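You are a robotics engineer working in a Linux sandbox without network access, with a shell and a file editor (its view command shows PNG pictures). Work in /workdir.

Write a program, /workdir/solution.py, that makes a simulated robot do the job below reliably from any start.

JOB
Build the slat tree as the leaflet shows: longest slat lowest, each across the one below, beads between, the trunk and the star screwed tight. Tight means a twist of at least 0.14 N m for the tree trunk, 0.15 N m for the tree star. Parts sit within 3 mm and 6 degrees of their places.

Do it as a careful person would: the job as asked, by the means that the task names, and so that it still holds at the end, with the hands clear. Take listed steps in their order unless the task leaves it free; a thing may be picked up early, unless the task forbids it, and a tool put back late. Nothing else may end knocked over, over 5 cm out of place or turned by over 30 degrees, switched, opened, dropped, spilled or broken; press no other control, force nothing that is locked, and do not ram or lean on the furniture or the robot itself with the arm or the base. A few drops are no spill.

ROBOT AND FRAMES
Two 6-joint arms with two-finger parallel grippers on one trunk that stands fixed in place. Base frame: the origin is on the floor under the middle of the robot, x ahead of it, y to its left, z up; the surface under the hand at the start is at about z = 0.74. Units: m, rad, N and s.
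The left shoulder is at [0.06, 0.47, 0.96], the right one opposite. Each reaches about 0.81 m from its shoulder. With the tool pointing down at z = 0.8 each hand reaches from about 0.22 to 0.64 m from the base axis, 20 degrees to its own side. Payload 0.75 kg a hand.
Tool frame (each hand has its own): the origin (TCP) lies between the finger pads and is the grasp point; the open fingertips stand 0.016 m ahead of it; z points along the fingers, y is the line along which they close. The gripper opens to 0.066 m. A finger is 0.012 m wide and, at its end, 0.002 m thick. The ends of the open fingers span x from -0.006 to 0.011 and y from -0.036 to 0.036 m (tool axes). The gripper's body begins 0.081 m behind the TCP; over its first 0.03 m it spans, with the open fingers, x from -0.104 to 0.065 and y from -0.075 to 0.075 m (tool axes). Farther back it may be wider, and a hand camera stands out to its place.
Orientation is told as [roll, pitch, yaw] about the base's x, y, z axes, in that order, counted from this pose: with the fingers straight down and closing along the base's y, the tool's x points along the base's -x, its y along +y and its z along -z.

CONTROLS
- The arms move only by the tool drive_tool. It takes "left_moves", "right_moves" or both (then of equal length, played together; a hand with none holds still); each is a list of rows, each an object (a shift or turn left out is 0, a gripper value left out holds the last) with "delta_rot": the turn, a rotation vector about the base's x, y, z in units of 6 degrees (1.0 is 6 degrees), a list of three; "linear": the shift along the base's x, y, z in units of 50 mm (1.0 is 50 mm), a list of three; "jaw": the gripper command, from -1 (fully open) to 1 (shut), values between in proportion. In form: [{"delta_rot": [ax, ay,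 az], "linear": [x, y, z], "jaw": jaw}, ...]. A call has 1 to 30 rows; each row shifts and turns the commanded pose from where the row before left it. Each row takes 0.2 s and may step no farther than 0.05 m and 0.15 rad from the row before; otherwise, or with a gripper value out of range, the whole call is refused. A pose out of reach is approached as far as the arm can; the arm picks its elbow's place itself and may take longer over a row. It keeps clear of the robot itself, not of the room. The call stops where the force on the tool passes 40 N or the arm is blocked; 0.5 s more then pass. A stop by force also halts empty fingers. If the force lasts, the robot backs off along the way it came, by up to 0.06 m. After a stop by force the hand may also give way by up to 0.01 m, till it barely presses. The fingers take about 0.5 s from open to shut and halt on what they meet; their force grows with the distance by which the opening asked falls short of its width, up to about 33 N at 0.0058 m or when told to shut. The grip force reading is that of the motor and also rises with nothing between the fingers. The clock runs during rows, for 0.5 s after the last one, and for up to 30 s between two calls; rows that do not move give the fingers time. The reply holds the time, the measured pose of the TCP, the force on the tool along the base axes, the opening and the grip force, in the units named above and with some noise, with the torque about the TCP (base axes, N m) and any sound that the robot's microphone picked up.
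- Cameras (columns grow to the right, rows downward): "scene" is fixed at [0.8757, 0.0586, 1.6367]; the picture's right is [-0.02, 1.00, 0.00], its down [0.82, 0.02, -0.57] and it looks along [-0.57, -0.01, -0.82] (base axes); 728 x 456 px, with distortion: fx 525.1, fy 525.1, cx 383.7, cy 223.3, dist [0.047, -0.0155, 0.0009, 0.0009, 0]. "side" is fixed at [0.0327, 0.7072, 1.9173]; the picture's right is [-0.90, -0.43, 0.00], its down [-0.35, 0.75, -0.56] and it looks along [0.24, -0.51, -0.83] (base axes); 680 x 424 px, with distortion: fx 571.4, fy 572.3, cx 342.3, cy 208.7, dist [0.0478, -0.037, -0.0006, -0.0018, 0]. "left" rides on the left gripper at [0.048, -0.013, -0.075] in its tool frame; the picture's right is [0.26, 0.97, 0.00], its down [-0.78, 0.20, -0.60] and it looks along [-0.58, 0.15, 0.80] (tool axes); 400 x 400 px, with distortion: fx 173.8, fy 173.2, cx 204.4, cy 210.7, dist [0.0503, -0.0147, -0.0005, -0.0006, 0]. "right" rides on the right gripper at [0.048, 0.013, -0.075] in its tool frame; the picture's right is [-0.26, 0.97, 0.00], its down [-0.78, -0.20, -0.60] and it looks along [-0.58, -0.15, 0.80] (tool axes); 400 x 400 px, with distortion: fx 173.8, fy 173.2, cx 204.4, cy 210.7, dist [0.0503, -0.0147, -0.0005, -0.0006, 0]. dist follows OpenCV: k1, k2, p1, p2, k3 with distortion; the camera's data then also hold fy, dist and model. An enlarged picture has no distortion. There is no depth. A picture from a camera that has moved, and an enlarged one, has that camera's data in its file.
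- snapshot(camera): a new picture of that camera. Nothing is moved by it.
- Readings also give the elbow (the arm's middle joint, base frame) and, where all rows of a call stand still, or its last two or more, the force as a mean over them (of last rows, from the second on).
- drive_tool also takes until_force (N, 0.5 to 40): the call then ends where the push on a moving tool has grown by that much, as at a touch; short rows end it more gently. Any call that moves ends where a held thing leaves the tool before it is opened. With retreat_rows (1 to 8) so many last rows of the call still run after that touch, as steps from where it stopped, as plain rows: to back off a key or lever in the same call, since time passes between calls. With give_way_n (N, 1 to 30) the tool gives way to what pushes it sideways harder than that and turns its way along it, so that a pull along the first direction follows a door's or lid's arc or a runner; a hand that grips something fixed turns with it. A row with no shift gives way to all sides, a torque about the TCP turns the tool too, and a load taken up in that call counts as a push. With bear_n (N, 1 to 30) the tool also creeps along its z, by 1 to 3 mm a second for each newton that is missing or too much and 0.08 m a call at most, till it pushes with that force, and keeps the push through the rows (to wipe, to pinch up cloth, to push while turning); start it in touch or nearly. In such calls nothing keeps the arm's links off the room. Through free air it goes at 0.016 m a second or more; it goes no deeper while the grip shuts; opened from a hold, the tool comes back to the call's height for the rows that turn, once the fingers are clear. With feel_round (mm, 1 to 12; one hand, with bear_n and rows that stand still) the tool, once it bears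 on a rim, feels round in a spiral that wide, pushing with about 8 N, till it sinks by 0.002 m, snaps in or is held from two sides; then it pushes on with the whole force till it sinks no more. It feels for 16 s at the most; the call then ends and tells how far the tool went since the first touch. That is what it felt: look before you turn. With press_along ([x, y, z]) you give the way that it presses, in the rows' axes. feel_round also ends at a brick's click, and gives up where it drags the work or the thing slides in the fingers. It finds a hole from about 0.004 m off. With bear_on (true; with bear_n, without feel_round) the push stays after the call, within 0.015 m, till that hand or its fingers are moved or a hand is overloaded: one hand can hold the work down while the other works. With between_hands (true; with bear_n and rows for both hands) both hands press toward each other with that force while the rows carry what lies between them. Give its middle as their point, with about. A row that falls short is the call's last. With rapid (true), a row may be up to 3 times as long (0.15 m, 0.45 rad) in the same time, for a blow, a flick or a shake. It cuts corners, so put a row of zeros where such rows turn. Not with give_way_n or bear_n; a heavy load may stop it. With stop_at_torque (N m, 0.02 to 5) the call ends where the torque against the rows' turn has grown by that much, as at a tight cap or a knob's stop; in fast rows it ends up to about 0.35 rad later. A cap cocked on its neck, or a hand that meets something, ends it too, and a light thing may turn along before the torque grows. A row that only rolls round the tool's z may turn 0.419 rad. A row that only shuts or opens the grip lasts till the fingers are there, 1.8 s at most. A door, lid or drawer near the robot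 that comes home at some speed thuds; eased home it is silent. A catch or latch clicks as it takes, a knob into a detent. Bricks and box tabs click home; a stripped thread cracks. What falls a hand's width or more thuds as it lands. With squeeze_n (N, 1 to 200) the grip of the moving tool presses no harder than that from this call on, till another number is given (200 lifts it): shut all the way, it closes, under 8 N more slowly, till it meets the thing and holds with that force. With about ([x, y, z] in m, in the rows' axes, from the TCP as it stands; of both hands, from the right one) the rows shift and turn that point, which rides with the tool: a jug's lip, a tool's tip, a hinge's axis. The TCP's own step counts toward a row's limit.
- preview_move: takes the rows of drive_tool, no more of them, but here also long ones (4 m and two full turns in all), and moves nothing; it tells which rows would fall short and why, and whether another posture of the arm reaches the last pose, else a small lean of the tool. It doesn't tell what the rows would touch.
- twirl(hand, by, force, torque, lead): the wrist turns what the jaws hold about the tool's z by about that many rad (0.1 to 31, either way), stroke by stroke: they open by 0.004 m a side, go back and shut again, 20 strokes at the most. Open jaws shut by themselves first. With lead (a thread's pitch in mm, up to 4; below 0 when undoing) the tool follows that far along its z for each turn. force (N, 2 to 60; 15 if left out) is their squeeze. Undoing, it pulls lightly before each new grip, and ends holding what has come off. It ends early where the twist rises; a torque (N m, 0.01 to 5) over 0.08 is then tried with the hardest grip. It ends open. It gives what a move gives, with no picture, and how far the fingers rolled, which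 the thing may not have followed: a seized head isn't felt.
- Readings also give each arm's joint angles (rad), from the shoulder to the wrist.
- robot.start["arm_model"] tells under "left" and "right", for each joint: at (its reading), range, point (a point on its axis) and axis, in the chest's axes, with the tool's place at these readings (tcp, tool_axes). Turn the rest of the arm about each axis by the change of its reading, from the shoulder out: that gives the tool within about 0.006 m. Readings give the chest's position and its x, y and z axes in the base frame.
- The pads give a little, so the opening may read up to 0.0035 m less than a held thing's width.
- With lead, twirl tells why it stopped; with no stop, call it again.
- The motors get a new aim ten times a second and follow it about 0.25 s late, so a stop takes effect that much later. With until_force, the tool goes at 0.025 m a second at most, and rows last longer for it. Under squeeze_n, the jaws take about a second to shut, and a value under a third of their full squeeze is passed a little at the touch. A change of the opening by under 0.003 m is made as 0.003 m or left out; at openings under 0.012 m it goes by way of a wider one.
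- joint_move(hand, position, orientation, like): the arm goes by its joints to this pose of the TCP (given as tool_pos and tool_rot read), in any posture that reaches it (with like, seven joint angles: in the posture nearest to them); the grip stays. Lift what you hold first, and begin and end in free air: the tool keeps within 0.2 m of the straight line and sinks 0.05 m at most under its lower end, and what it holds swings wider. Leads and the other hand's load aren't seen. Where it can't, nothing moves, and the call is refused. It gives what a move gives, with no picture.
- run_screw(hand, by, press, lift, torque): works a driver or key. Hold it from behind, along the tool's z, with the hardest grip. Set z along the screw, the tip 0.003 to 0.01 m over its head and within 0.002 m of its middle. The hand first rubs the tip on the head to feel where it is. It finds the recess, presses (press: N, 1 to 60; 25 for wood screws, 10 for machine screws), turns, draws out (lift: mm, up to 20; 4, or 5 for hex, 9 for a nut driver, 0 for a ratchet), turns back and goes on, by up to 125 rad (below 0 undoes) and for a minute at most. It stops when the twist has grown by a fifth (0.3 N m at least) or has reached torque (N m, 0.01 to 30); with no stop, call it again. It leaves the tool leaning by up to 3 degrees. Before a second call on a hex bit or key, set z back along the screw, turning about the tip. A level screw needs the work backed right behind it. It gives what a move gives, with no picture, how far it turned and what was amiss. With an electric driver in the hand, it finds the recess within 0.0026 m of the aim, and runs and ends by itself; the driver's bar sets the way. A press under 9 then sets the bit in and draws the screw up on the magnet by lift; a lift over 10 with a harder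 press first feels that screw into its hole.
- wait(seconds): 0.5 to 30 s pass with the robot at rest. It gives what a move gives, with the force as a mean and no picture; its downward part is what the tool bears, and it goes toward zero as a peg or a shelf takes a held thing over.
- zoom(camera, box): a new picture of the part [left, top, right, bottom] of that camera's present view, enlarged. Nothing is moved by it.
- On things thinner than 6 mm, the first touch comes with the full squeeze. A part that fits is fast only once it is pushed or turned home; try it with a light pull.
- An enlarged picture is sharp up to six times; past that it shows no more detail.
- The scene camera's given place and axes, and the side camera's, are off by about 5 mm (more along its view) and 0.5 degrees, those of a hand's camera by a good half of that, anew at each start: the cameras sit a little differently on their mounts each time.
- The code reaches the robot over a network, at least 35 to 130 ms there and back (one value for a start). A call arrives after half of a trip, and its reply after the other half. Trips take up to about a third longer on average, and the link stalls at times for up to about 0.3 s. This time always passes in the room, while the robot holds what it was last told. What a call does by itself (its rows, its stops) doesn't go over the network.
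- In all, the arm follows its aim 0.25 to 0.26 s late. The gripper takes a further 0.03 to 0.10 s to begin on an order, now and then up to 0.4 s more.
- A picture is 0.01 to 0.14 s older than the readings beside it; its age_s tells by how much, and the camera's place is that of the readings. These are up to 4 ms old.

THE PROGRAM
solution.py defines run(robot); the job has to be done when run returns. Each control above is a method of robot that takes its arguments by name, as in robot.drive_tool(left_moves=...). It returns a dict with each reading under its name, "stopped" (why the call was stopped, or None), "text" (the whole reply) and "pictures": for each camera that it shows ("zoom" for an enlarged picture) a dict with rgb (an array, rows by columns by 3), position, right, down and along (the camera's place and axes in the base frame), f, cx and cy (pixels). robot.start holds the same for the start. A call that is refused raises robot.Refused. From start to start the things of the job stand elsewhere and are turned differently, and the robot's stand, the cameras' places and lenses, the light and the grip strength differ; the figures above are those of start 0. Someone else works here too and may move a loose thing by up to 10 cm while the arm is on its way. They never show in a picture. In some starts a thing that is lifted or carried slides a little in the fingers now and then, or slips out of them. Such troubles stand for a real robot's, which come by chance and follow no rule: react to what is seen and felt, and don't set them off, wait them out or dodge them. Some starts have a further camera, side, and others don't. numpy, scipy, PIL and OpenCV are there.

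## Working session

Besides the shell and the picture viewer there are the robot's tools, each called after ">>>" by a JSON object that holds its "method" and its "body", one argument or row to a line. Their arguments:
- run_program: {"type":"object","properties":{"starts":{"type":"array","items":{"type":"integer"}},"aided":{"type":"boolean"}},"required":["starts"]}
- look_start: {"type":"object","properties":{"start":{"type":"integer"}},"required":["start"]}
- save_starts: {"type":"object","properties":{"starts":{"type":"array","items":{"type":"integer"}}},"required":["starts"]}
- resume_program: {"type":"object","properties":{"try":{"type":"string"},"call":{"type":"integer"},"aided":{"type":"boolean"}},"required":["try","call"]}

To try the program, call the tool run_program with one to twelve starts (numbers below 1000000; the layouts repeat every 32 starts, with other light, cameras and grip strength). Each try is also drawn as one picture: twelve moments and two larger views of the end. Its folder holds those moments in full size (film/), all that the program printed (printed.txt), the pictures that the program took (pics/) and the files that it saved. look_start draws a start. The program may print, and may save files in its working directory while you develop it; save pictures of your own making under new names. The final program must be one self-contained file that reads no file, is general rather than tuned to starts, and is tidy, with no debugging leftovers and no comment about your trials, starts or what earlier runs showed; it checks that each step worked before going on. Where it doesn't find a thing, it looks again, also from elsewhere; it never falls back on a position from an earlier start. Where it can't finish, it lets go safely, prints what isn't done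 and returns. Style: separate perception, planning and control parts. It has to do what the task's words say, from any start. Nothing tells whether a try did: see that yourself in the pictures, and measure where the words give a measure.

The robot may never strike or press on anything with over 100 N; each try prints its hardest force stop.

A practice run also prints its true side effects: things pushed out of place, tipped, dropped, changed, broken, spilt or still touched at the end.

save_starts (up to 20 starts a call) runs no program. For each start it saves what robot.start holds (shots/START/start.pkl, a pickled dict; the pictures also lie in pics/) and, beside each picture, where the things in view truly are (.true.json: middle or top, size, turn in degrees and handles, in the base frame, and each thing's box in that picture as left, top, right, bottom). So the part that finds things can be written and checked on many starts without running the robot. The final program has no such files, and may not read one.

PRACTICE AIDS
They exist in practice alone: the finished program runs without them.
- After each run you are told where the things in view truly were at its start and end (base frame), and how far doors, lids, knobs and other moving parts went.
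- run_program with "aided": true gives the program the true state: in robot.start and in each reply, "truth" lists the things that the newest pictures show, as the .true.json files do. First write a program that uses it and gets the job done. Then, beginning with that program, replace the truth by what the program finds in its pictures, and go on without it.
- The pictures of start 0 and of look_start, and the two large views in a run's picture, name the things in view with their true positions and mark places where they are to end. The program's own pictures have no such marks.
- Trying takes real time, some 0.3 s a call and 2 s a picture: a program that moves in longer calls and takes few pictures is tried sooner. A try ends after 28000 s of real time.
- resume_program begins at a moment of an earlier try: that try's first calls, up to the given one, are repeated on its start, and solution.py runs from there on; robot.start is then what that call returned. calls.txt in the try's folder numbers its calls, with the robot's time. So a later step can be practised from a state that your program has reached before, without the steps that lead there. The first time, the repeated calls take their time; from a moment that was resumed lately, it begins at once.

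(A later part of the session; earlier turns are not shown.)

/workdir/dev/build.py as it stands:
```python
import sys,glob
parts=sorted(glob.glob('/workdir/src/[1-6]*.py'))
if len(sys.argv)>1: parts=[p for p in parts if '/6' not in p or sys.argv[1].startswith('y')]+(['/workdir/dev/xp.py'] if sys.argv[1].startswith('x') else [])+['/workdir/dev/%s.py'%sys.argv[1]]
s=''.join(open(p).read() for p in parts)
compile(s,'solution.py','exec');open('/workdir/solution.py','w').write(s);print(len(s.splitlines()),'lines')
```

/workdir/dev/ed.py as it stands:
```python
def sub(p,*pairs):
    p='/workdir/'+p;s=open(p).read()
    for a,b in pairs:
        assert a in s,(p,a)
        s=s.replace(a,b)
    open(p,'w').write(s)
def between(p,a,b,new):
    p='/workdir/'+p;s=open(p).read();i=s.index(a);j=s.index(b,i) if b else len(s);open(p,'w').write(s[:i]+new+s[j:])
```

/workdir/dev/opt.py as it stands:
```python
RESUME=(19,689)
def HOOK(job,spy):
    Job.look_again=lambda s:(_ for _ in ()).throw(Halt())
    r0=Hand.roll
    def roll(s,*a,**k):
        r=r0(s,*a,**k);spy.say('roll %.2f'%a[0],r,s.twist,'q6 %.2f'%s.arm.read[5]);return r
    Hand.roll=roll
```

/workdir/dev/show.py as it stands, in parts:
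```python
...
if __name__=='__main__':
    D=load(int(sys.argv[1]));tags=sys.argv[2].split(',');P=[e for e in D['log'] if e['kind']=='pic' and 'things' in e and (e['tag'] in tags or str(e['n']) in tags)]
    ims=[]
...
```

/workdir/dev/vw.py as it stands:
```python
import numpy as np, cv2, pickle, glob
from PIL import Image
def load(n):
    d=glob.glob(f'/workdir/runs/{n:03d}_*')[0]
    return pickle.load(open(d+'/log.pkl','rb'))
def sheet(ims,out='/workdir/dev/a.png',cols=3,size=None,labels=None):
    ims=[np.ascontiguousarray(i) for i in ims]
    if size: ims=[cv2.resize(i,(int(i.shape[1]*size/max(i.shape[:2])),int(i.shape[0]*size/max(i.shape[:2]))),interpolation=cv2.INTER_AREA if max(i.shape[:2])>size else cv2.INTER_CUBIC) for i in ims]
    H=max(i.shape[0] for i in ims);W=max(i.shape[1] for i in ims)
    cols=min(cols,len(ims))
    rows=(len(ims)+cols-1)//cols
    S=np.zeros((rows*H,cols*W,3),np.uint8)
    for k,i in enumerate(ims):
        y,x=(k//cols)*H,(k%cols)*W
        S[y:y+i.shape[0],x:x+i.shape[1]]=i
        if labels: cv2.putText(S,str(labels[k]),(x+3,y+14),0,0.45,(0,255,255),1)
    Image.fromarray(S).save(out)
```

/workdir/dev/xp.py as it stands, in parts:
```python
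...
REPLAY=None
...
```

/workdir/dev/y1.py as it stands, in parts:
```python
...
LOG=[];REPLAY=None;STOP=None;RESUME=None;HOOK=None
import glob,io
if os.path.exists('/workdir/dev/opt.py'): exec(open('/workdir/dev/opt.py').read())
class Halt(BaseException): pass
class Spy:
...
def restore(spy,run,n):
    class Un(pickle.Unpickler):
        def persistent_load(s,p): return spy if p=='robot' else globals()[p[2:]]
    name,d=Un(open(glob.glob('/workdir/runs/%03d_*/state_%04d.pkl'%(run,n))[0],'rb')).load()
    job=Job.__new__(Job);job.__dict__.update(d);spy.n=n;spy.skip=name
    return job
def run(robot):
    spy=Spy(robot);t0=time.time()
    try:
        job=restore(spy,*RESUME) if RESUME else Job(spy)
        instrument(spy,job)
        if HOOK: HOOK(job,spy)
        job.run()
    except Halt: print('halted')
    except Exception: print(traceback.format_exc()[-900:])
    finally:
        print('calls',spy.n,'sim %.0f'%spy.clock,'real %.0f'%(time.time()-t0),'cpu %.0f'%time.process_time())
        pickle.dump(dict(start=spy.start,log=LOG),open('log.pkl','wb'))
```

View /workdir/runs/020_start19/film.png

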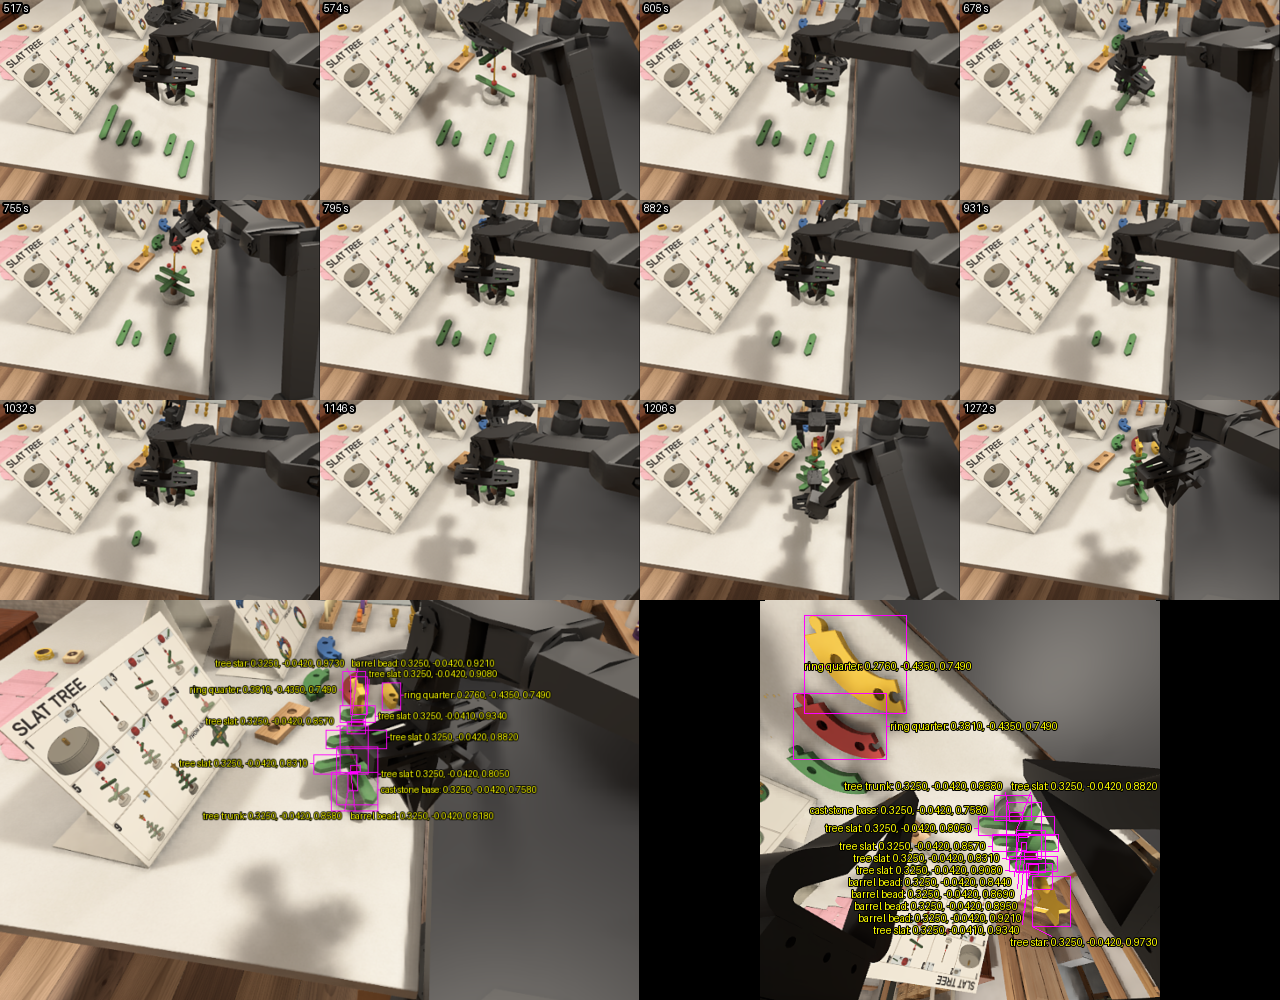

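```bash
cd /workdir; python - <<'EOF'
import sys;sys.path.insert(0,'dev')
from ed import *
sub('dev/y1.py',("        pickle.dump(dict(start=spy.start,log=LOG),open('log.pkl','wb'))","""        pickle.dump(spy.start,open('start.pkl','wb'))
        for k in range(0,len(LOG),120): pickle.dump(LOG[k:k+120],open('log_%02d.pkl'%(k//120),'wb'))"""),
("""            import glob
            D=pickle.load(open(glob.glob('/workdir/runs/%03d_*/log.pkl'%REPLAY[0])[0],'rb'));s.start=D['start'];s.old=D['log'][:REPLAY[1]]""",
"""            d=glob.glob('/workdir/runs/%03d_*'%REPLAY[0])[0];s.start=pickle.load(open(d+'/start.pkl','rb'))
            s.old=[e for f in sorted(glob.glob(d+'/log_*.pkl')) for e in pickle.load(open(f,'rb'))];s.old=([None]*(s.old[0]['n']-1)+s.old)[:REPLAY[1]]"""))
sub('dev/vw.py',("    return pickle.load(open(d+'/log.pkl','rb'))","""    if glob.glob(d+'/log.pkl'): return pickle.load(open(d+'/log.pkl','rb'))
    return dict(start=pickle.load(open(d+'/start.pkl','rb')),log=[e for f in sorted(glob.glob(d+'/log_*.pkl')) for e in pickle.load(open(f,'rb'))])"""))
EOF
echo "STOP='set the base'" > dev/opt.py; python dev/build.py y1; nproc
```

```text
2338 lines
2
```

>>> {"method": "run_program", "body": {
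  "starts": [32,33,37,47,48,55,59,61],
  "aided": true
}}

```text
start 32: the program ran to its end; ended at 53 s after 28 calls; force stops 0; side effects: none; picture: runs/021_start32/film.png
truly, at the start (base frame, m): cast stone base middle [0.321, 0.051, 0.758], turned -18.0 degrees; tree slat middle [0.409, 0.259, 0.745], turned -92.0 degrees; barrel bead middle [0.447, 0.049, 0.747], turned 112.0 degrees; tree slat middle [0.596, 0.254, 0.745], turned -97.0 degrees; barrel bead middle [0.337, -0.078, 0.747], turned 45.0 degrees; tree slat middle [0.293, 0.213, 0.745], turned -88.0 degrees; barrel bead middle [0.305, -0.151, 0.747], turned 150.0 degrees; tree slat middle [0.53, 0.166, 0.745], turned -81.0 degrees; barrel bead middle [0.438, -0.248, 0.747], turned -175.0 degrees; tree slat middle [0.358, 0.183, 0.745], turned -94.0 degrees; barrel bead middle [0.396, -0.268, 0.747], turned -148.0 degrees; tree slat middle [0.47, 0.27, 0.745], turned -71.0 degrees; tree trunk middle [0.513, -0.091, 0.838], turned 170.0 degrees; tree star middle [0.5, -0.17, 0.781], turned -100.0 degrees; trunk holder middle [0.507, -0.131, 0.748], turned -100.0 degrees; ring quarter middle [0.326, -0.385, 0.749], turned -92.0 degrees
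truly, at the end (base frame, m): cast stone base middle [0.321, 0.051, 0.758], turned -18.0 degrees; tree slat middle [0.409, 0.259, 0.745], turned -92.0 degrees; barrel bead middle [0.447, 0.049, 0.747], turned 112.0 degrees; tree slat middle [0.596, 0.254, 0.745], turned -97.0 degrees; barrel bead middle [0.337, -0.078, 0.747], turned 45.0 degrees; tree slat middle [0.293, 0.213, 0.745], turned -88.0 degrees; barrel bead middle [0.305, -0.151, 0.747], turned 150.0 degrees; tree slat middle [0.53, 0.166, 0.745], turned -81.0 degrees; barrel bead middle [0.438, -0.248, 0.747], turned -175.0 degrees; tree slat middle [0.358, 0.183, 0.745], turned -94.0 degrees; barrel bead middle [0.396, -0.268, 0.747], turned -148.0 degrees; tree slat middle [0.47, 0.27, 0.745], turned -71.0 degrees; tree trunk middle [0.513, -0.091, 0.838], turned 170.0 degrees; tree star middle [0.5, -0.17, 0.781], turned -100.0 degrees; ring quarter middle [0.326, -0.385, 0.749], turned -92.0 degrees; ring quarter middle [0.431, -0.385, 0.749], turned -88.0 degrees
halted
calls 28 sim 53 real 38 cpu 6

start 33: the program ran to its end; ended at 52 s after 28 calls; force stops 0; side effects: none; picture: runs/021_start33/film.png
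truly, at the start (base frame, m): cast stone base middle [0.48, -0.001, 0.758], turned -13.0 degrees; tree slat middle [0.366, 0.242, 0.745], turned -88.0 degrees; barrel bead middle [0.322, -0.067, 0.747], turned -98.0 degrees; tree slat middle [0.535, 0.252, 0.745], turned -98.0 degrees; barrel bead middle [0.389, -0.077, 0.747], turned 170.0 degrees; tree slat middle [0.258, 0.13, 0.745], turned -90.0 degrees; barrel bead middle [0.428, -0.242, 0.747], turned -169.0 degrees; tree slat middle [0.466, 0.242, 0.745], turned -88.0 degrees; barrel bead middle [0.332, -0.129, 0.747], turned -171.0 degrees; tree slat middle [0.289, 0.291, 0.745], turned -61.0 degrees; barrel bead middle [0.353, -0.201, 0.747], turned -115.0 degrees; tree slat middle [0.413, 0.223, 0.745], turned -98.0 degrees; tree trunk middle [0.501, -0.162, 0.838], turned -175.0 degrees; tree star middle [0.507, -0.241, 0.781], turned -85.0 degrees; trunk holder middle [0.504, -0.201, 0.748], turned -85.0 degrees; leaflet middle [0.675, -0.004, 0.873], turned -90.0 degrees
truly, at the end (base frame, m): cast stone base middle [0.48, -0.001, 0.758], turned -13.0 degrees; tree slat middle [0.366, 0.242, 0.745], turned -88.0 degrees; barrel bead middle [0.322, -0.067, 0.747], turned -98.0 degrees; tree slat middle [0.535, 0.252, 0.745], turned -98.0 degrees; barrel bead middle [0.389, -0.077, 0.747], turned 170.0 degrees; tree slat middle [0.258, 0.13, 0.745], turned -90.0 degrees; barrel bead middle [0.428, -0.242, 0.747], turned -169.0 degrees; tree slat middle [0.466, 0.242, 0.745], turned -88.0 degrees; barrel bead middle [0.332, -0.129, 0.747], turned -171.0 degrees; tree slat middle [0.289, 0.291, 0.745], turned -61.0 degrees; barrel bead middle [0.353, -0.201, 0.747], turned -115.0 degrees; tree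 slat middle [0.413, 0.223, 0.745], turned -98.0 degrees; tree trunk middle [0.501, -0.162, 0.838], turned -175.0 degrees; tree star middle [0.507, -0.241, 0.781], turned -85.0 degrees; ring quarter middle [0.276, -0.385, 0.749], turned -92.0 degrees; ring quarter middle [0.381, -0.385, 0.749], turned -88.0 degrees
halted
calls 28 sim 52 real 37 cpu 5

start 37: the program ran to its end; ended at 56 s after 28 calls; force stops 0; side effects: none; picture: runs/021_start37/film.png
truly, at the start (base frame, m): cast stone base middle [0.391, 0.109, 0.758], turned 140.0 degrees; tree slat middle [0.369, 0.332, 0.745], turned -94.0 degrees; barrel bead middle [0.271, 0.012, 0.747], turned 168.0 degrees; tree slat middle [0.526, 0.356, 0.745], turned -86.0 degrees; barrel bead middle [0.395, -0.025, 0.747], turned -154.0 degrees; tree slat middle [0.253, 0.225, 0.745], turned -85.0 degrees; barrel bead middle [0.3, -0.066, 0.747], turned 156.0 degrees; tree slat middle [0.471, 0.363, 0.745], turned -86.0 degrees; barrel bead middle [0.334, -0.005, 0.747], turned -21.0 degrees; tree slat middle [0.311, 0.305, 0.745], turned -97.0 degrees; barrel bead middle [0.242, -0.097, 0.747], turned -148.0 degrees; tree slat middle [0.434, 0.233, 0.745], turned -115.0 degrees; tree trunk middle [0.493, -0.06, 0.838], turned 167.0 degrees; tree star middle [0.476, -0.138, 0.781], turned -103.0 degrees; trunk holder middle [0.484, -0.099, 0.748], turned -103.0 degrees; ring quarter middle [0.381, -0.285, 0.749], turned -88.0 degrees
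truly, at the end (base frame, m): cast stone base middle [0.391, 0.109, 0.758], turned 140.0 degrees; tree slat middle [0.369, 0.332, 0.745], turned -94.0 degrees; barrel bead middle [0.271, 0.012, 0.747], turned 168.0 degrees; tree slat middle [0.526, 0.356, 0.745], turned -86.0 degrees; barrel bead middle [0.395, -0.025, 0.747], turned -154.0 degrees; tree slat middle [0.253, 0.225, 0.745], turned -85.0 degrees; barrel bead middle [0.3, -0.066, 0.747], turned 156.0 degrees; tree slat middle [0.471, 0.363, 0.745], turned -86.0 degrees; barrel bead middle [0.334, -0.005, 0.747], turned -21.0 degrees; tree slat middle [0.311, 0.305, 0.745], turned -97.0 degrees; barrel bead middle [0.242, -0.097, 0.747], turned -148.0 degrees; tree slat middle [0.434, 0.233, 0.745], turned -115.0 degrees; tree trunk middle [0.493, -0.06, 0.838], turned 167.0 degrees; tree star middle [0.476, -0.138, 0.781], turned -103.0 degrees; ring quarter middle [0.276, -0.285, 0.749], turned -92.0 degrees; ring quarter middle [0.381, -0.285, 0.749], turned -88.0 degrees
halted
calls 28 sim 56 real 38 cpu 7

start 47: the program ran to its end; ended at 51 s after 28 calls; force stops 0; side effects: none; picture: runs/021_start47/film.png
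truly, at the start (base frame, m): cast stone base middle [0.59, 0.116, 0.758], turned 90.0 degrees; tree slat middle [0.465, 0.294, 0.745], turned -86.0 degrees; barrel bead middle [0.355, -0.02, 0.747], turned 145.0 degrees; tree slat middle [0.651, 0.287, 0.745], turned -104.0 degrees; barrel bead middle [0.602, -0.003, 0.747], turned -173.0 degrees; tree slat middle [0.346, 0.342, 0.745], turned -104.0 degrees; barrel bead middle [0.438, -0.055, 0.747], turned -172.0 degrees; tree slat middle [0.579, 0.316, 0.745], turned -105.0 degrees; barrel bead middle [0.366, -0.141, 0.747], turned 157.0 degrees; tree slat middle [0.408, 0.19, 0.745], turned -99.0 degrees; barrel bead middle [0.449, -0.207, 0.747], turned -137.0 degrees; tree slat middle [0.517, 0.279, 0.745], turned -90.0 degrees; tree trunk middle [0.54, -0.126, 0.838], turned 176.0 degrees; tree star middle [0.535, -0.206, 0.781], turned -94.0 degrees; trunk holder middle [0.537, -0.166, 0.748], turned -94.0 degrees; ring quarter middle [0.376, -0.335, 0.749], turned -92.0 degrees
truly, at the end (base frame, m): cast stone base middle [0.59, 0.116, 0.758], turned 90.0 degrees; tree slat middle [0.465, 0.294, 0.745], turned -86.0 degrees; barrel bead middle [0.355, -0.02, 0.747], turned 145.0 degrees; tree slat middle [0.651, 0.287, 0.745], turned -104.0 degrees; barrel bead middle [0.602, -0.003, 0.747], turned -173.0 degrees; tree slat middle [0.346, 0.342, 0.745], turned -104.0 degrees; barrel bead middle [0.438, -0.055, 0.747], turned -172.0 degrees; tree slat middle [0.579, 0.316, 0.745], turned -105.0 degrees; barrel bead middle [0.366, -0.141, 0.747], turned 157.0 degrees; tree slat middle [0.408, 0.19, 0.745], turned -99.0 degrees; barrel bead middle [0.449, -0.207, 0.747], turned -137.0 degrees;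 tree slat middle [0.517, 0.279, 0.745], turned -90.0 degrees; tree trunk middle [0.54, -0.126, 0.838], turned 176.0 degrees; tree star middle [0.535, -0.206, 0.781], turned -94.0 degrees; ring quarter middle [0.376, -0.335, 0.749], turned -92.0 degrees; ring quarter middle [0.481, -0.335, 0.749], turned -88.0 degrees
halted
calls 28 sim 51 real 37 cpu 5

start 48: the program ran to its end; ended at 54 s after 28 calls; force stops 0; side effects: none; picture: runs/021_start48/film.png
truly, at the start (base frame, m): cast stone base middle [0.477, 0.081, 0.758], turned 84.0 degrees; tree slat middle [0.421, 0.245, 0.745], turned -94.0 degrees; barrel bead middle [0.372, -0.046, 0.747], turned -90.0 degrees; tree slat middle [0.576, 0.252, 0.745], turned -86.0 degrees; barrel bead middle [0.414, -0.048, 0.747], turned -37.0 degrees; tree slat middle [0.303, 0.253, 0.745], turned 91.0 degrees; barrel bead middle [0.321, -0.131, 0.747], turned 171.0 degrees; tree slat middle [0.52, 0.297, 0.745], turned -85.0 degrees; barrel bead middle [0.362, -0.142, 0.747], turned 167.0 degrees; tree slat middle [0.364, 0.262, 0.745], turned -77.0 degrees; barrel bead middle [0.429, -0.28, 0.747], turned 160.0 degrees; tree slat middle [0.495, 0.188, 0.745], turned -79.0 degrees; tree trunk middle [0.528, -0.069, 0.838], turned 157.0 degrees; tree star middle [0.497, -0.143, 0.781], turned -113.0 degrees; trunk holder middle [0.513, -0.106, 0.748], turned -113.0 degrees; ring quarter middle [0.326, -0.385, 0.749], turned -92.0 degrees
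truly, at the end (base frame, m): cast stone base middle [0.477, 0.081, 0.758], turned 84.0 degrees; tree slat middle [0.421, 0.245, 0.745], turned -94.0 degrees; barrel bead middle [0.372, -0.046, 0.747], turned -90.0 degrees; tree slat middle [0.576, 0.252, 0.745], turned -86.0 degrees; barrel bead middle [0.414, -0.048, 0.747], turned -37.0 degrees; tree slat middle [0.303, 0.253, 0.745], turned 91.0 degrees; barrel bead middle [0.321, -0.131, 0.747], turned 171.0 degrees; tree slat middle [0.52, 0.297, 0.745], turned -85.0 degrees; barrel bead middle [0.362, -0.142, 0.747], turned 167.0 degrees; tree slat middle [0.364, 0.262, 0.745], turned -77.0 degrees; barrel bead middle [0.429, -0.28, 0.747], turned 160.0 degrees; tree slat middle [0.495, 0.188, 0.745], turned -79.0 degrees; tree trunk middle [0.528, -0.069, 0.838], turned 157.0 degrees; tree star middle [0.497, -0.143, 0.781], turned -113.0 degrees; ring quarter middle [0.326, -0.385, 0.749], turned -92.0 degrees; ring quarter middle [0.431, -0.385, 0.749], turned -88.0 degrees
halted
calls 28 sim 54 real 37 cpu 7

start 55: the program ran to its end; ended at 54 s after 28 calls; force stops 0; side effects: none; picture: runs/021_start55/film.png
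truly, at the start (base frame, m): cast stone base middle [0.487, 0.0, 0.758], turned 148.0 degrees; tree slat middle [0.364, 0.255, 0.745], turned -90.0 degrees; barrel bead middle [0.241, 0.027, 0.747], turned 175.0 degrees; tree slat middle [0.523, 0.251, 0.745], turned -88.0 degrees; barrel bead middle [0.285, -0.05, 0.747], turned -179.0 degrees; tree slat middle [0.224, 0.231, 0.745], turned -97.0 degrees; barrel bead middle [0.28, -0.148, 0.747], turned -160.0 degrees; tree slat middle [0.48, 0.25, 0.745], turned -91.0 degrees; barrel bead middle [0.48, -0.104, 0.747], turned 148.0 degrees; tree slat middle [0.311, 0.299, 0.745], turned -98.0 degrees; barrel bead middle [0.363, -0.163, 0.747], turned 170.0 degrees; tree slat middle [0.425, 0.164, 0.745], turned -65.0 degrees; tree trunk middle [0.561, -0.13, 0.838], turned 177.0 degrees; tree star middle [0.557, -0.21, 0.781], turned -93.0 degrees; ring quarter middle [0.276, -0.385, 0.749], turned -92.0 degrees; trunk holder middle [0.559, -0.17, 0.748], turned -93.0 degrees
truly, at the end (base frame, m): cast stone base middle [0.487, 0.0, 0.758], turned 148.0 degrees; tree slat middle [0.364, 0.255, 0.745], turned -90.0 degrees; barrel bead middle [0.241, 0.027, 0.747], turned 175.0 degrees; tree slat middle [0.523, 0.251, 0.745], turned -88.0 degrees; barrel bead middle [0.285, -0.05, 0.747], turned -179.0 degrees; tree slat middle [0.224, 0.231, 0.745], turned -97.0 degrees; barrel bead middle [0.28, -0.148, 0.747], turned -160.0 degrees; tree slat middle [0.48, 0.25, 0.745], turned -91.0 degrees; barrel bead middle [0.48, -0.104, 0.747], turned 148.0 degrees; tree slat middle [0.311, 0.299, 0.745], turned -98.0 degrees; barrel bead middle [0.363, -0.163, 0.747], turned 170.0 degrees; tree slat middle [0.425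, 0.164, 0.745], turned -65.0 degrees; tree trunk middle [0.561, -0.13, 0.838], turned 177.0 degrees; tree star middle [0.557, -0.21, 0.781], turned -93.0 degrees; ring quarter middle [0.276, -0.385, 0.749], turned -92.0 degrees; ring quarter middle [0.381, -0.385, 0.749], turned -88.0 degrees
halted
calls 28 sim 54 real 37 cpu 6

start 59: the program ran to its end; ended at 53 s after 28 calls; force stops 0; side effects: none; picture: runs/021_start59/film.png
truly, at the start (base frame, m): cast stone base middle [0.352, 0.049, 0.758], turned -179.0 degrees; tree slat middle [0.473, 0.31, 0.745], turned -95.0 degrees; barrel bead middle [0.412, -0.059, 0.747], turned 123.0 degrees; tree slat middle [0.639, 0.215, 0.745], turned -96.0 degrees; barrel bead middle [0.482, 0.03, 0.747], turned -177.0 degrees; tree slat middle [0.367, 0.337, 0.745], turned -90.0 degrees; barrel bead middle [0.342, -0.086, 0.747], turned -152.0 degrees; tree slat middle [0.536, 0.168, 0.745], turned -98.0 degrees; barrel bead middle [0.474, -0.1, 0.747], turned 116.0 degrees; tree slat middle [0.413, 0.254, 0.745], turned -93.0 degrees; barrel bead middle [0.46, -0.208, 0.747], turned -178.0 degrees; tree slat middle [0.549, 0.335, 0.745], turned -80.0 degrees; tree trunk middle [0.618, -0.068, 0.838], turned 151.0 degrees; tree star middle [0.579, -0.138, 0.781], turned -119.0 degrees; ring quarter middle [0.376, -0.335, 0.749], turned -92.0 degrees
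truly, at the end (base frame, m): cast stone base middle [0.352, 0.049, 0.758], turned -179.0 degrees; tree slat middle [0.473, 0.31, 0.745], turned -95.0 degrees; barrel bead middle [0.412, -0.059, 0.747], turned 123.0 degrees; tree slat middle [0.639, 0.215, 0.745], turned -96.0 degrees; barrel bead middle [0.482, 0.03, 0.747], turned -177.0 degrees; tree slat middle [0.367, 0.337, 0.745], turned -90.0 degrees; barrel bead middle [0.342, -0.086, 0.747], turned -152.0 degrees; tree slat middle [0.536, 0.168, 0.745], turned -98.0 degrees; barrel bead middle [0.474, -0.1, 0.747], turned 116.0 degrees; tree slat middle [0.413, 0.254, 0.745], turned -93.0 degrees; barrel bead middle [0.46, -0.208, 0.747], turned -178.0 degrees; tree slat middle [0.549, 0.335, 0.745], turned -80.0 degrees; tree trunk middle [0.618, -0.068, 0.838], turned 151.0 degrees; tree star middle [0.579, -0.138, 0.781], turned -119.0 degrees; ring quarter middle [0.376, -0.335, 0.749], turned -92.0 degrees; ring quarter middle [0.481, -0.336, 0.749], turned -88.0 degrees
halted
calls 28 sim 52 real 36 cpu 5

start 61: the program ran to its end; ended at 58 s after 29 calls; force stops 0; side effects: none; picture: runs/021_start61/film.png
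truly, at the start (base frame, m): cast stone base middle [0.438, 0.048, 0.758], turned 113.0 degrees; tree slat middle [0.405, 0.229, 0.745], turned -92.0 degrees; barrel bead middle [0.461, -0.084, 0.747], turned -48.0 degrees; tree slat middle [0.589, 0.28, 0.745], turned -90.0 degrees; barrel bead middle [0.313, -0.107, 0.747], turned -179.0 degrees; tree slat middle [0.295, 0.158, 0.745], turned -109.0 degrees; barrel bead middle [0.354, -0.125, 0.747], turned 164.0 degrees; tree slat middle [0.597, 0.12, 0.745], turned -90.0 degrees; barrel bead middle [0.363, -0.205, 0.747], turned -179.0 degrees; tree slat middle [0.359, 0.281, 0.745], turned -93.0 degrees; barrel bead middle [0.283, -0.153, 0.747], turned 83.0 degrees; tree slat middle [0.473, 0.316, 0.745], turned -52.0 degrees; tree trunk middle [0.539, -0.088, 0.838], turned -157.0 degrees; tree star middle [0.57, -0.162, 0.781], turned -67.0 degrees; trunk holder middle [0.555, -0.125, 0.748], turned -67.0 degrees; ring quarter middle [0.326, -0.385, 0.749], turned -92.0 degrees
truly, at the end (base frame, m): cast stone base middle [0.438, 0.048, 0.758], turned 113.0 degrees; tree slat middle [0.405, 0.229, 0.745], turned -92.0 degrees; barrel bead middle [0.461, -0.084, 0.747], turned -48.0 degrees; tree slat middle [0.589, 0.28, 0.745], turned -90.0 degrees; barrel bead middle [0.313, -0.107, 0.747], turned -179.0 degrees; tree slat middle [0.295, 0.158, 0.745], turned -109.0 degrees; barrel bead middle [0.354, -0.125, 0.747], turned 164.0 degrees; tree slat middle [0.597, 0.12, 0.745], turned -90.0 degrees; barrel bead middle [0.363, -0.205, 0.747], turned -179.0 degrees; tree slat middle [0.359, 0.281, 0.745], turned -93.0 degrees; barrel bead middle [0.283, -0.153, 0.747], turned 83.0 degrees; tree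 slat middle [0.473, 0.316, 0.745], turned -52.0 degrees; tree trunk middle [0.539, -0.088, 0.838], turned -157.0 degrees; tree star middle [0.57, -0.162, 0.781], turned -67.0 degrees; ring quarter middle [0.326, -0.385, 0.749], turned -92.0 degrees; ring quarter middle [0.431, -0.385, 0.749], turned -88.0 degrees
halted
calls 29 sim 58 real 42 cpu 7
```

```bash
cd /workdir; for d in runs/02[1-8]*; do echo $d $(stat -c %y $d/solution.py $d/trace.txt | cut -c12-19) $(grep ' = ' $d/trace.txt | cut -c14-); done
```

```text
runs/021_start32 01:34:47 01:35:26 = base(3,4) slat115(3,4) slat165(3,4) slat65(3,3) slat90(3,3) slat190(2,4) slat140(3,3) bead(3,3) bead(3,3) bead(3,4) bead(3,3) bead(3,4) star(3,4) holder(3,3) trunk(1,3)
runs/021_start33 01:34:47 01:35:25 = holder(3,4) base(3,4) slat140(3,4) slat90(3,4) slat65(3,3) slat190(3,4) slat115(3,4) bead(3,4) bead(3,3) bead(3,4) bead(3,4) bead(3,3) slat165(1,1)
runs/021_start37 01:34:59 01:35:37 = holder(3,4) star(3,4) trunk(3,4) base(3,4) slat65(2,3) slat190(3,4) slat90(3,4) slat140(3,4) bead(3,4) bead(3,4) bead(3,4) bead(3,4) bead(3,4)
runs/021_start47 01:34:47 01:35:25 = holder(3,4) star(3,4) base(3,4) slat165(3,4) slat115(3,4) slat65(3,4) slat190(3,4) slat140(3,4) slat90(3,3) bead(3,4) bead(3,4) bead(3,3) bead(3,3) bead(3,3)
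runs/021_start48 01:35:01 01:35:40 = base(3,4) slat65(3,4) slat190(3,3) slat90(3,4) slat140(3,4) bead(3,3) bead(3,4) bead(3,4) bead(3,3) bead(3,4) star(3,4) trunk(3,4) holder(3,2) slat115(2,2) slat165(2,1)
runs/021_start55 01:35:01 01:35:39 = holder(3,4) star(3,4) trunk(3,4) base(3,4) slat65(3,4) slat115(3,4) slat165(3,4) slat190(1,3) slat90(3,3) bead(3,4) bead(3,4) bead(3,4) bead(3,4) bead(3,3) slat140(3,3)
runs/021_start59 01:35:01 01:35:39 = holder(3,4) star(3,4) trunk(2,3) base(3,4) slat140(3,4) slat65(3,4) slat90(3,3) slat190(3,4) slat115(3,4) slat165(3,4) bead(3,4) bead(3,4) bead(3,4) bead(3,4) bead(3,4)
runs/021_start61 01:34:46 01:35:30 = base(3,4) slat115(3,4) slat165(3,4) slat65(3,4) slat190(3,4) slat140(3,3) slat90(3,3) bead(3,4) bead(3,4) bead(3,4) bead(3,4) bead(3,4) star(1,3) trunk(3,4)
```

```bash
cd /workdir; python - <<'EOF'
import sys;sys.path.insert(0,'dev')
from ed import *
sub('dev/vw.py',("    d=glob.glob(f'/workdir/runs/{n:03d}_*')[0]","    a,_,b=str(n).partition('.');d=glob.glob('/workdir/runs/%03d_start%s'%(int(a),b or '*'))[0]"))
sub('dev/y1.py',("glob.glob('/workdir/runs/%03d_*'%REPLAY[0])[0]","folder(REPLAY[0])"),("glob.glob('/workdir/runs/%03d_*/state_%04d.pkl'%(run,n))[0]","folder(run)+'/state_%04d.pkl'%n"),
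("class Halt(","def folder(n):\n    a,_,b=str(n).partition('.');return glob.glob('/workdir/runs/%03d_start%s'%(int(a),b or '*'))[0]\nclass Halt("))
for f in('show','tr','mv','aim'): sub('dev/%s.py'%f,("load(int(sys.argv[1]))","load(sys.argv[1])"))
EOF
for s in 33 37 47 61; do echo == $s; cut -c12-150 runs/021_start$s/trace.txt | grep '\.'; done; cd dev; python - <<'EOF'
from lib import *
ims=[];lab=[]
for s in (33,37,47,61):
    D=load('21.%d'%s);P=[e for e in D['log'] if e['kind']=='pic']
    for k in ((0,4,13) if s!=37 else (0,5,7)): ims.append(P[k]['pic']['rgb']);lab.append('%d %s %d'%(s,P[k]['cam'],P[k]['n']))
sheet(ims,cols=3,size=560,labels=lab)
EOF
```

```text
== 33
  . sc 0.0mm 0.0deg  0.0s
  . si 5.2mm 0.6deg ho6 tr8 ba9 sl9 sl9 sl9 sl9 sl9 sl9 be9 be9 be9 be9 be9 0.2s
  . sc 2.2mm 0.0deg ho8 tr7 ba8 sl9 sl9 sl9 sl8 sl9 sl9 be9 be9 be9 be9 be9 0.2s
  . si 1.0mm 0.1deg ho6 tr7 ba9 sl9 sl9 sl9 sl9 sl9 sl9 be9 be9 be9 be9 be9 0.2s
  . scz 2.7mm 0.2deg ho8 tr6 ba9 sl9 sl8 sl9 sl9 be9 be9 be9 be9 be9 0.1s
  . scz 1.3mm 0.1deg ba9 sl9 sl9 sl9 sl9 sl9 sl9 be9 be9 be9 0.1s
  . scz 0.7mm 0.0deg ho8 TR5 ba9 sl9 sl9 sl9 sl9 be9 be9 be9 be9 be9 0.3s
  . scz 0.6mm 0.0deg ho9 TR3 ba8 sl9 sl9 sl9 sl9 sl9 sl9 0.2s
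  . le 10.7mm 2.9deg ba9 sl9 sl9 sl9 sl9 sl7 SL4 0.2s
  . le 5.4mm 0.5deg ba9 sl9 sl9 sl9 sl6 SL3 0.2s
  . le 6.3mm 0.3deg ho8 ba8 sl9 sl9 sl9 sl9 sl9 0.1s
  . le 3.7mm 0.8deg ba9 sl9 sl9 be9 be9 be9 0.1s
  . ri 5.1mm 2.4deg ho8 be9 be9 be9 0.1s
  . ri 5.6mm 0.6deg ho6 ba8 be9 be9 be9 be9 0.1s
  . ri 2.8mm 0.2deg ho7 ba9 sl9 sl8 be9 be9 be9 be9 be9 0.1s
  . ri 1.4mm 0.1deg ho9 ba9 sl9 sl7 sl9 be9 be9 be9 0.1s
== 37
  . sc 0.0mm 0.0deg  0.0s
  . si 2.5mm 0.2deg ho9 tr8 ba9 sl9 sl9 sl9 sl9 sl9 sl9 be9 be9 be9 be9 be9 0.4s
  . sc 0.4mm 0.0deg ho9 st9 tr9 ba9 sl9 sl9 sl9 sl9 sl9 sl9 be9 be9 be9 be9 be9 0.2s
  . si 0.6mm 0.1deg ho8 st9 TR4 ba9 sl9 sl9 sl9 sl9 sl9 be9 be9 be9 be9 be9 0.3s
  . scz 7.4mm 0.1deg ho9 st8 tr9 ba9 sl9 be9 be9 be9 be9 be9 0.1s
  . scz 1.9mm 0.1deg ho9 st8 tr9 ba9 sl9 sl9 sl9 sl9 sl9 sl9 be9 be9 be9 be9 be9 0.2s
  . scz 1.1mm 0.1deg ho9 st9 tr9 ba9 be9 be9 be9 0.1s
  . scz 0.5mm 0.1deg ho9 tr9 ba9 sl9 sl9 sl9 sl9 sl9 be9 be9 be9 be9 0.1s
  . le 8.3mm 4.3deg ba9 sl9 sl9 sl9 sl9 sl9 sl9 0.1s
  . le 2.0mm 1.1deg ba9 SL3 SL3 SL5 sl9 sl9 sl9 0.3s
  . le 0.8mm 0.3deg ho9 st8 TR2 ba8 SL5 SL4 sl8 sl9 sl7 sl9 be9 be9 be9 0.8s
  . le 2.1mm 0.5deg ho9 tr8 ba9 sl9 be9 be9 be9 be9 0.2s
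  . ri 4.5mm 1.9deg ho9 st9 0.1s
  . ri 1.3mm 0.6deg ho9 0.1s
  . ri 9.9mm 0.7deg ho9 st7 tr8 ba9 sl8 be9 be9 be9 be9 be9 0.2s
  . ri 4.3mm 0.3deg ho9 st7 tr6 ba9 sl9 sl9 sl9 be9 be9 be9 be9 be9 0.1s
== 47
  . sc 0.0mm 0.0deg  0.0s
  . si 7.0mm 0.4deg ho8 st9 TR3 ba9 sl9 sl9 sl9 sl9 sl9 sl9 be9 be9 be9 be9 0.3s
  . sc 0.4mm 0.0deg ho9 st9 ba9 sl9 sl9 sl9 sl9 sl9 sl9 be9 be9 be9 be9 be9 0.2s
  . si 0.8mm 0.0deg ho9 st9 ba9 sl9 sl9 sl9 sl9 sl9 sl9 be9 be9 be9 0.2s
  . scz 0.8mm 0.1deg ho9 st9 sl9 be9 be9 be9 be9 0.1s
  . scz 2.0mm 0.1deg ho9 ba9 sl9 sl9 sl9 sl9 sl9 be9 be9 be9 be9 be9 0.1s
  . scz 0.8mm 0.0deg ho9 st9 ba9 sl9 sl9 sl9 be9 be9 be9 be9 be9 0.1s
  . scz 1.7mm 0.0deg ho9 ba9 sl9 sl9 sl9 sl9 sl9 sl9 be9 be9 0.1s
  . le 5.3mm 1.9deg ba9 sl9 sl9 sl9 0.1s
  . le 3.7mm 0.4deg sl9 sl6 SL6 sl9 sl9 sl9 0.1s
  . le 4.4mm 0.1deg ho9 st9 ba9 sl9 sl9 sl9 sl9 sl9 sl9 be9 be9 0.2s
  . le 1.3mm 0.2deg ho9 sl9 BE1 0.2s
  . ri 2.1mm 0.6deg ho8 ST4 be9 be9 be9 0.2s
  . ri 2.0mm 0.2deg ho8 st8 be9 be9 0.1s
  . ri 1.6mm 0.3deg ho9 st8 ba8 sl9 sl9 sl9 sl9 be9 be9 be9 be9 be9 0.2s
  . ri 1.4mm 0.1deg ho9 ba9 sl9 be9 be9 be9 0.1s
== 61
  . sc 0.0mm 0.0deg  0.0s
  . si 7.2mm 0.2deg ba8 sl9 sl9 sl9 sl9 be9 be9 be9 be9 be9 0.3s
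  . sc 3.0mm 0.2deg ba9 sl9 sl9 sl9 sl9 sl9 sl9 be9 be9 be9 be9 be9 HO5 st9 0.3s
  . si 1.6mm 0.1deg ba9 sl9 sl9 sl9 be9 be9 be9 be9 be8 st7 0.1s
  . scz 2.2mm 0.1deg ba9 sl9 sl9 be9 be9 be9 be9 be9 st9 HO5 tr7 0.3s
  . scz 3.6mm 0.0deg ba9 sl8 sl9 sl9 sl9 sl9 sl8 be9 be9 be9 tr8 0.1s
  . scz 1.1mm 0.1deg ba9 sl9 sl9 be9 be9 be9 be9 be9 st8 tr7 0.1s
  . scz 0.3mm 0.1deg ba9 sl9 sl9 sl9 sl9 sl9 sl9 be9 st9 tr7 0.2s
  . le 14.9mm 7.4deg ba9 sl9 sl9 sl9 sl9 sl9 0.2s
  . le 2.3mm 0.4deg ba9 sl8 sl8 sl9 sl9 sl9 0.1s
  . le 5.1mm 0.8deg ba9 sl9 sl9 sl9 sl9 sl9 sl9 be9 st8 tr7 0.2s
  . le 2.4mm 0.3deg ba9 sl6 sl9 be9 be9 be9 be9 tr6 0.1s
  . ri 7.5mm 2.4deg be9 be9 be9 be9 ST5 tr6 0.2s
  . ri 7.4mm 1.6deg be9 be9 be9 be9 0.1s
  . ri 3.8mm 0.3deg ba9 sl9 sl9 sl8 be9 be9 be9 be9 be9 tr9 0.1s
  . ri 1.1mm 0.2deg ba9 sl9 sl9 sl9 sl9 be9 be9 be9 be9 HO0 HO5 0.4s
```

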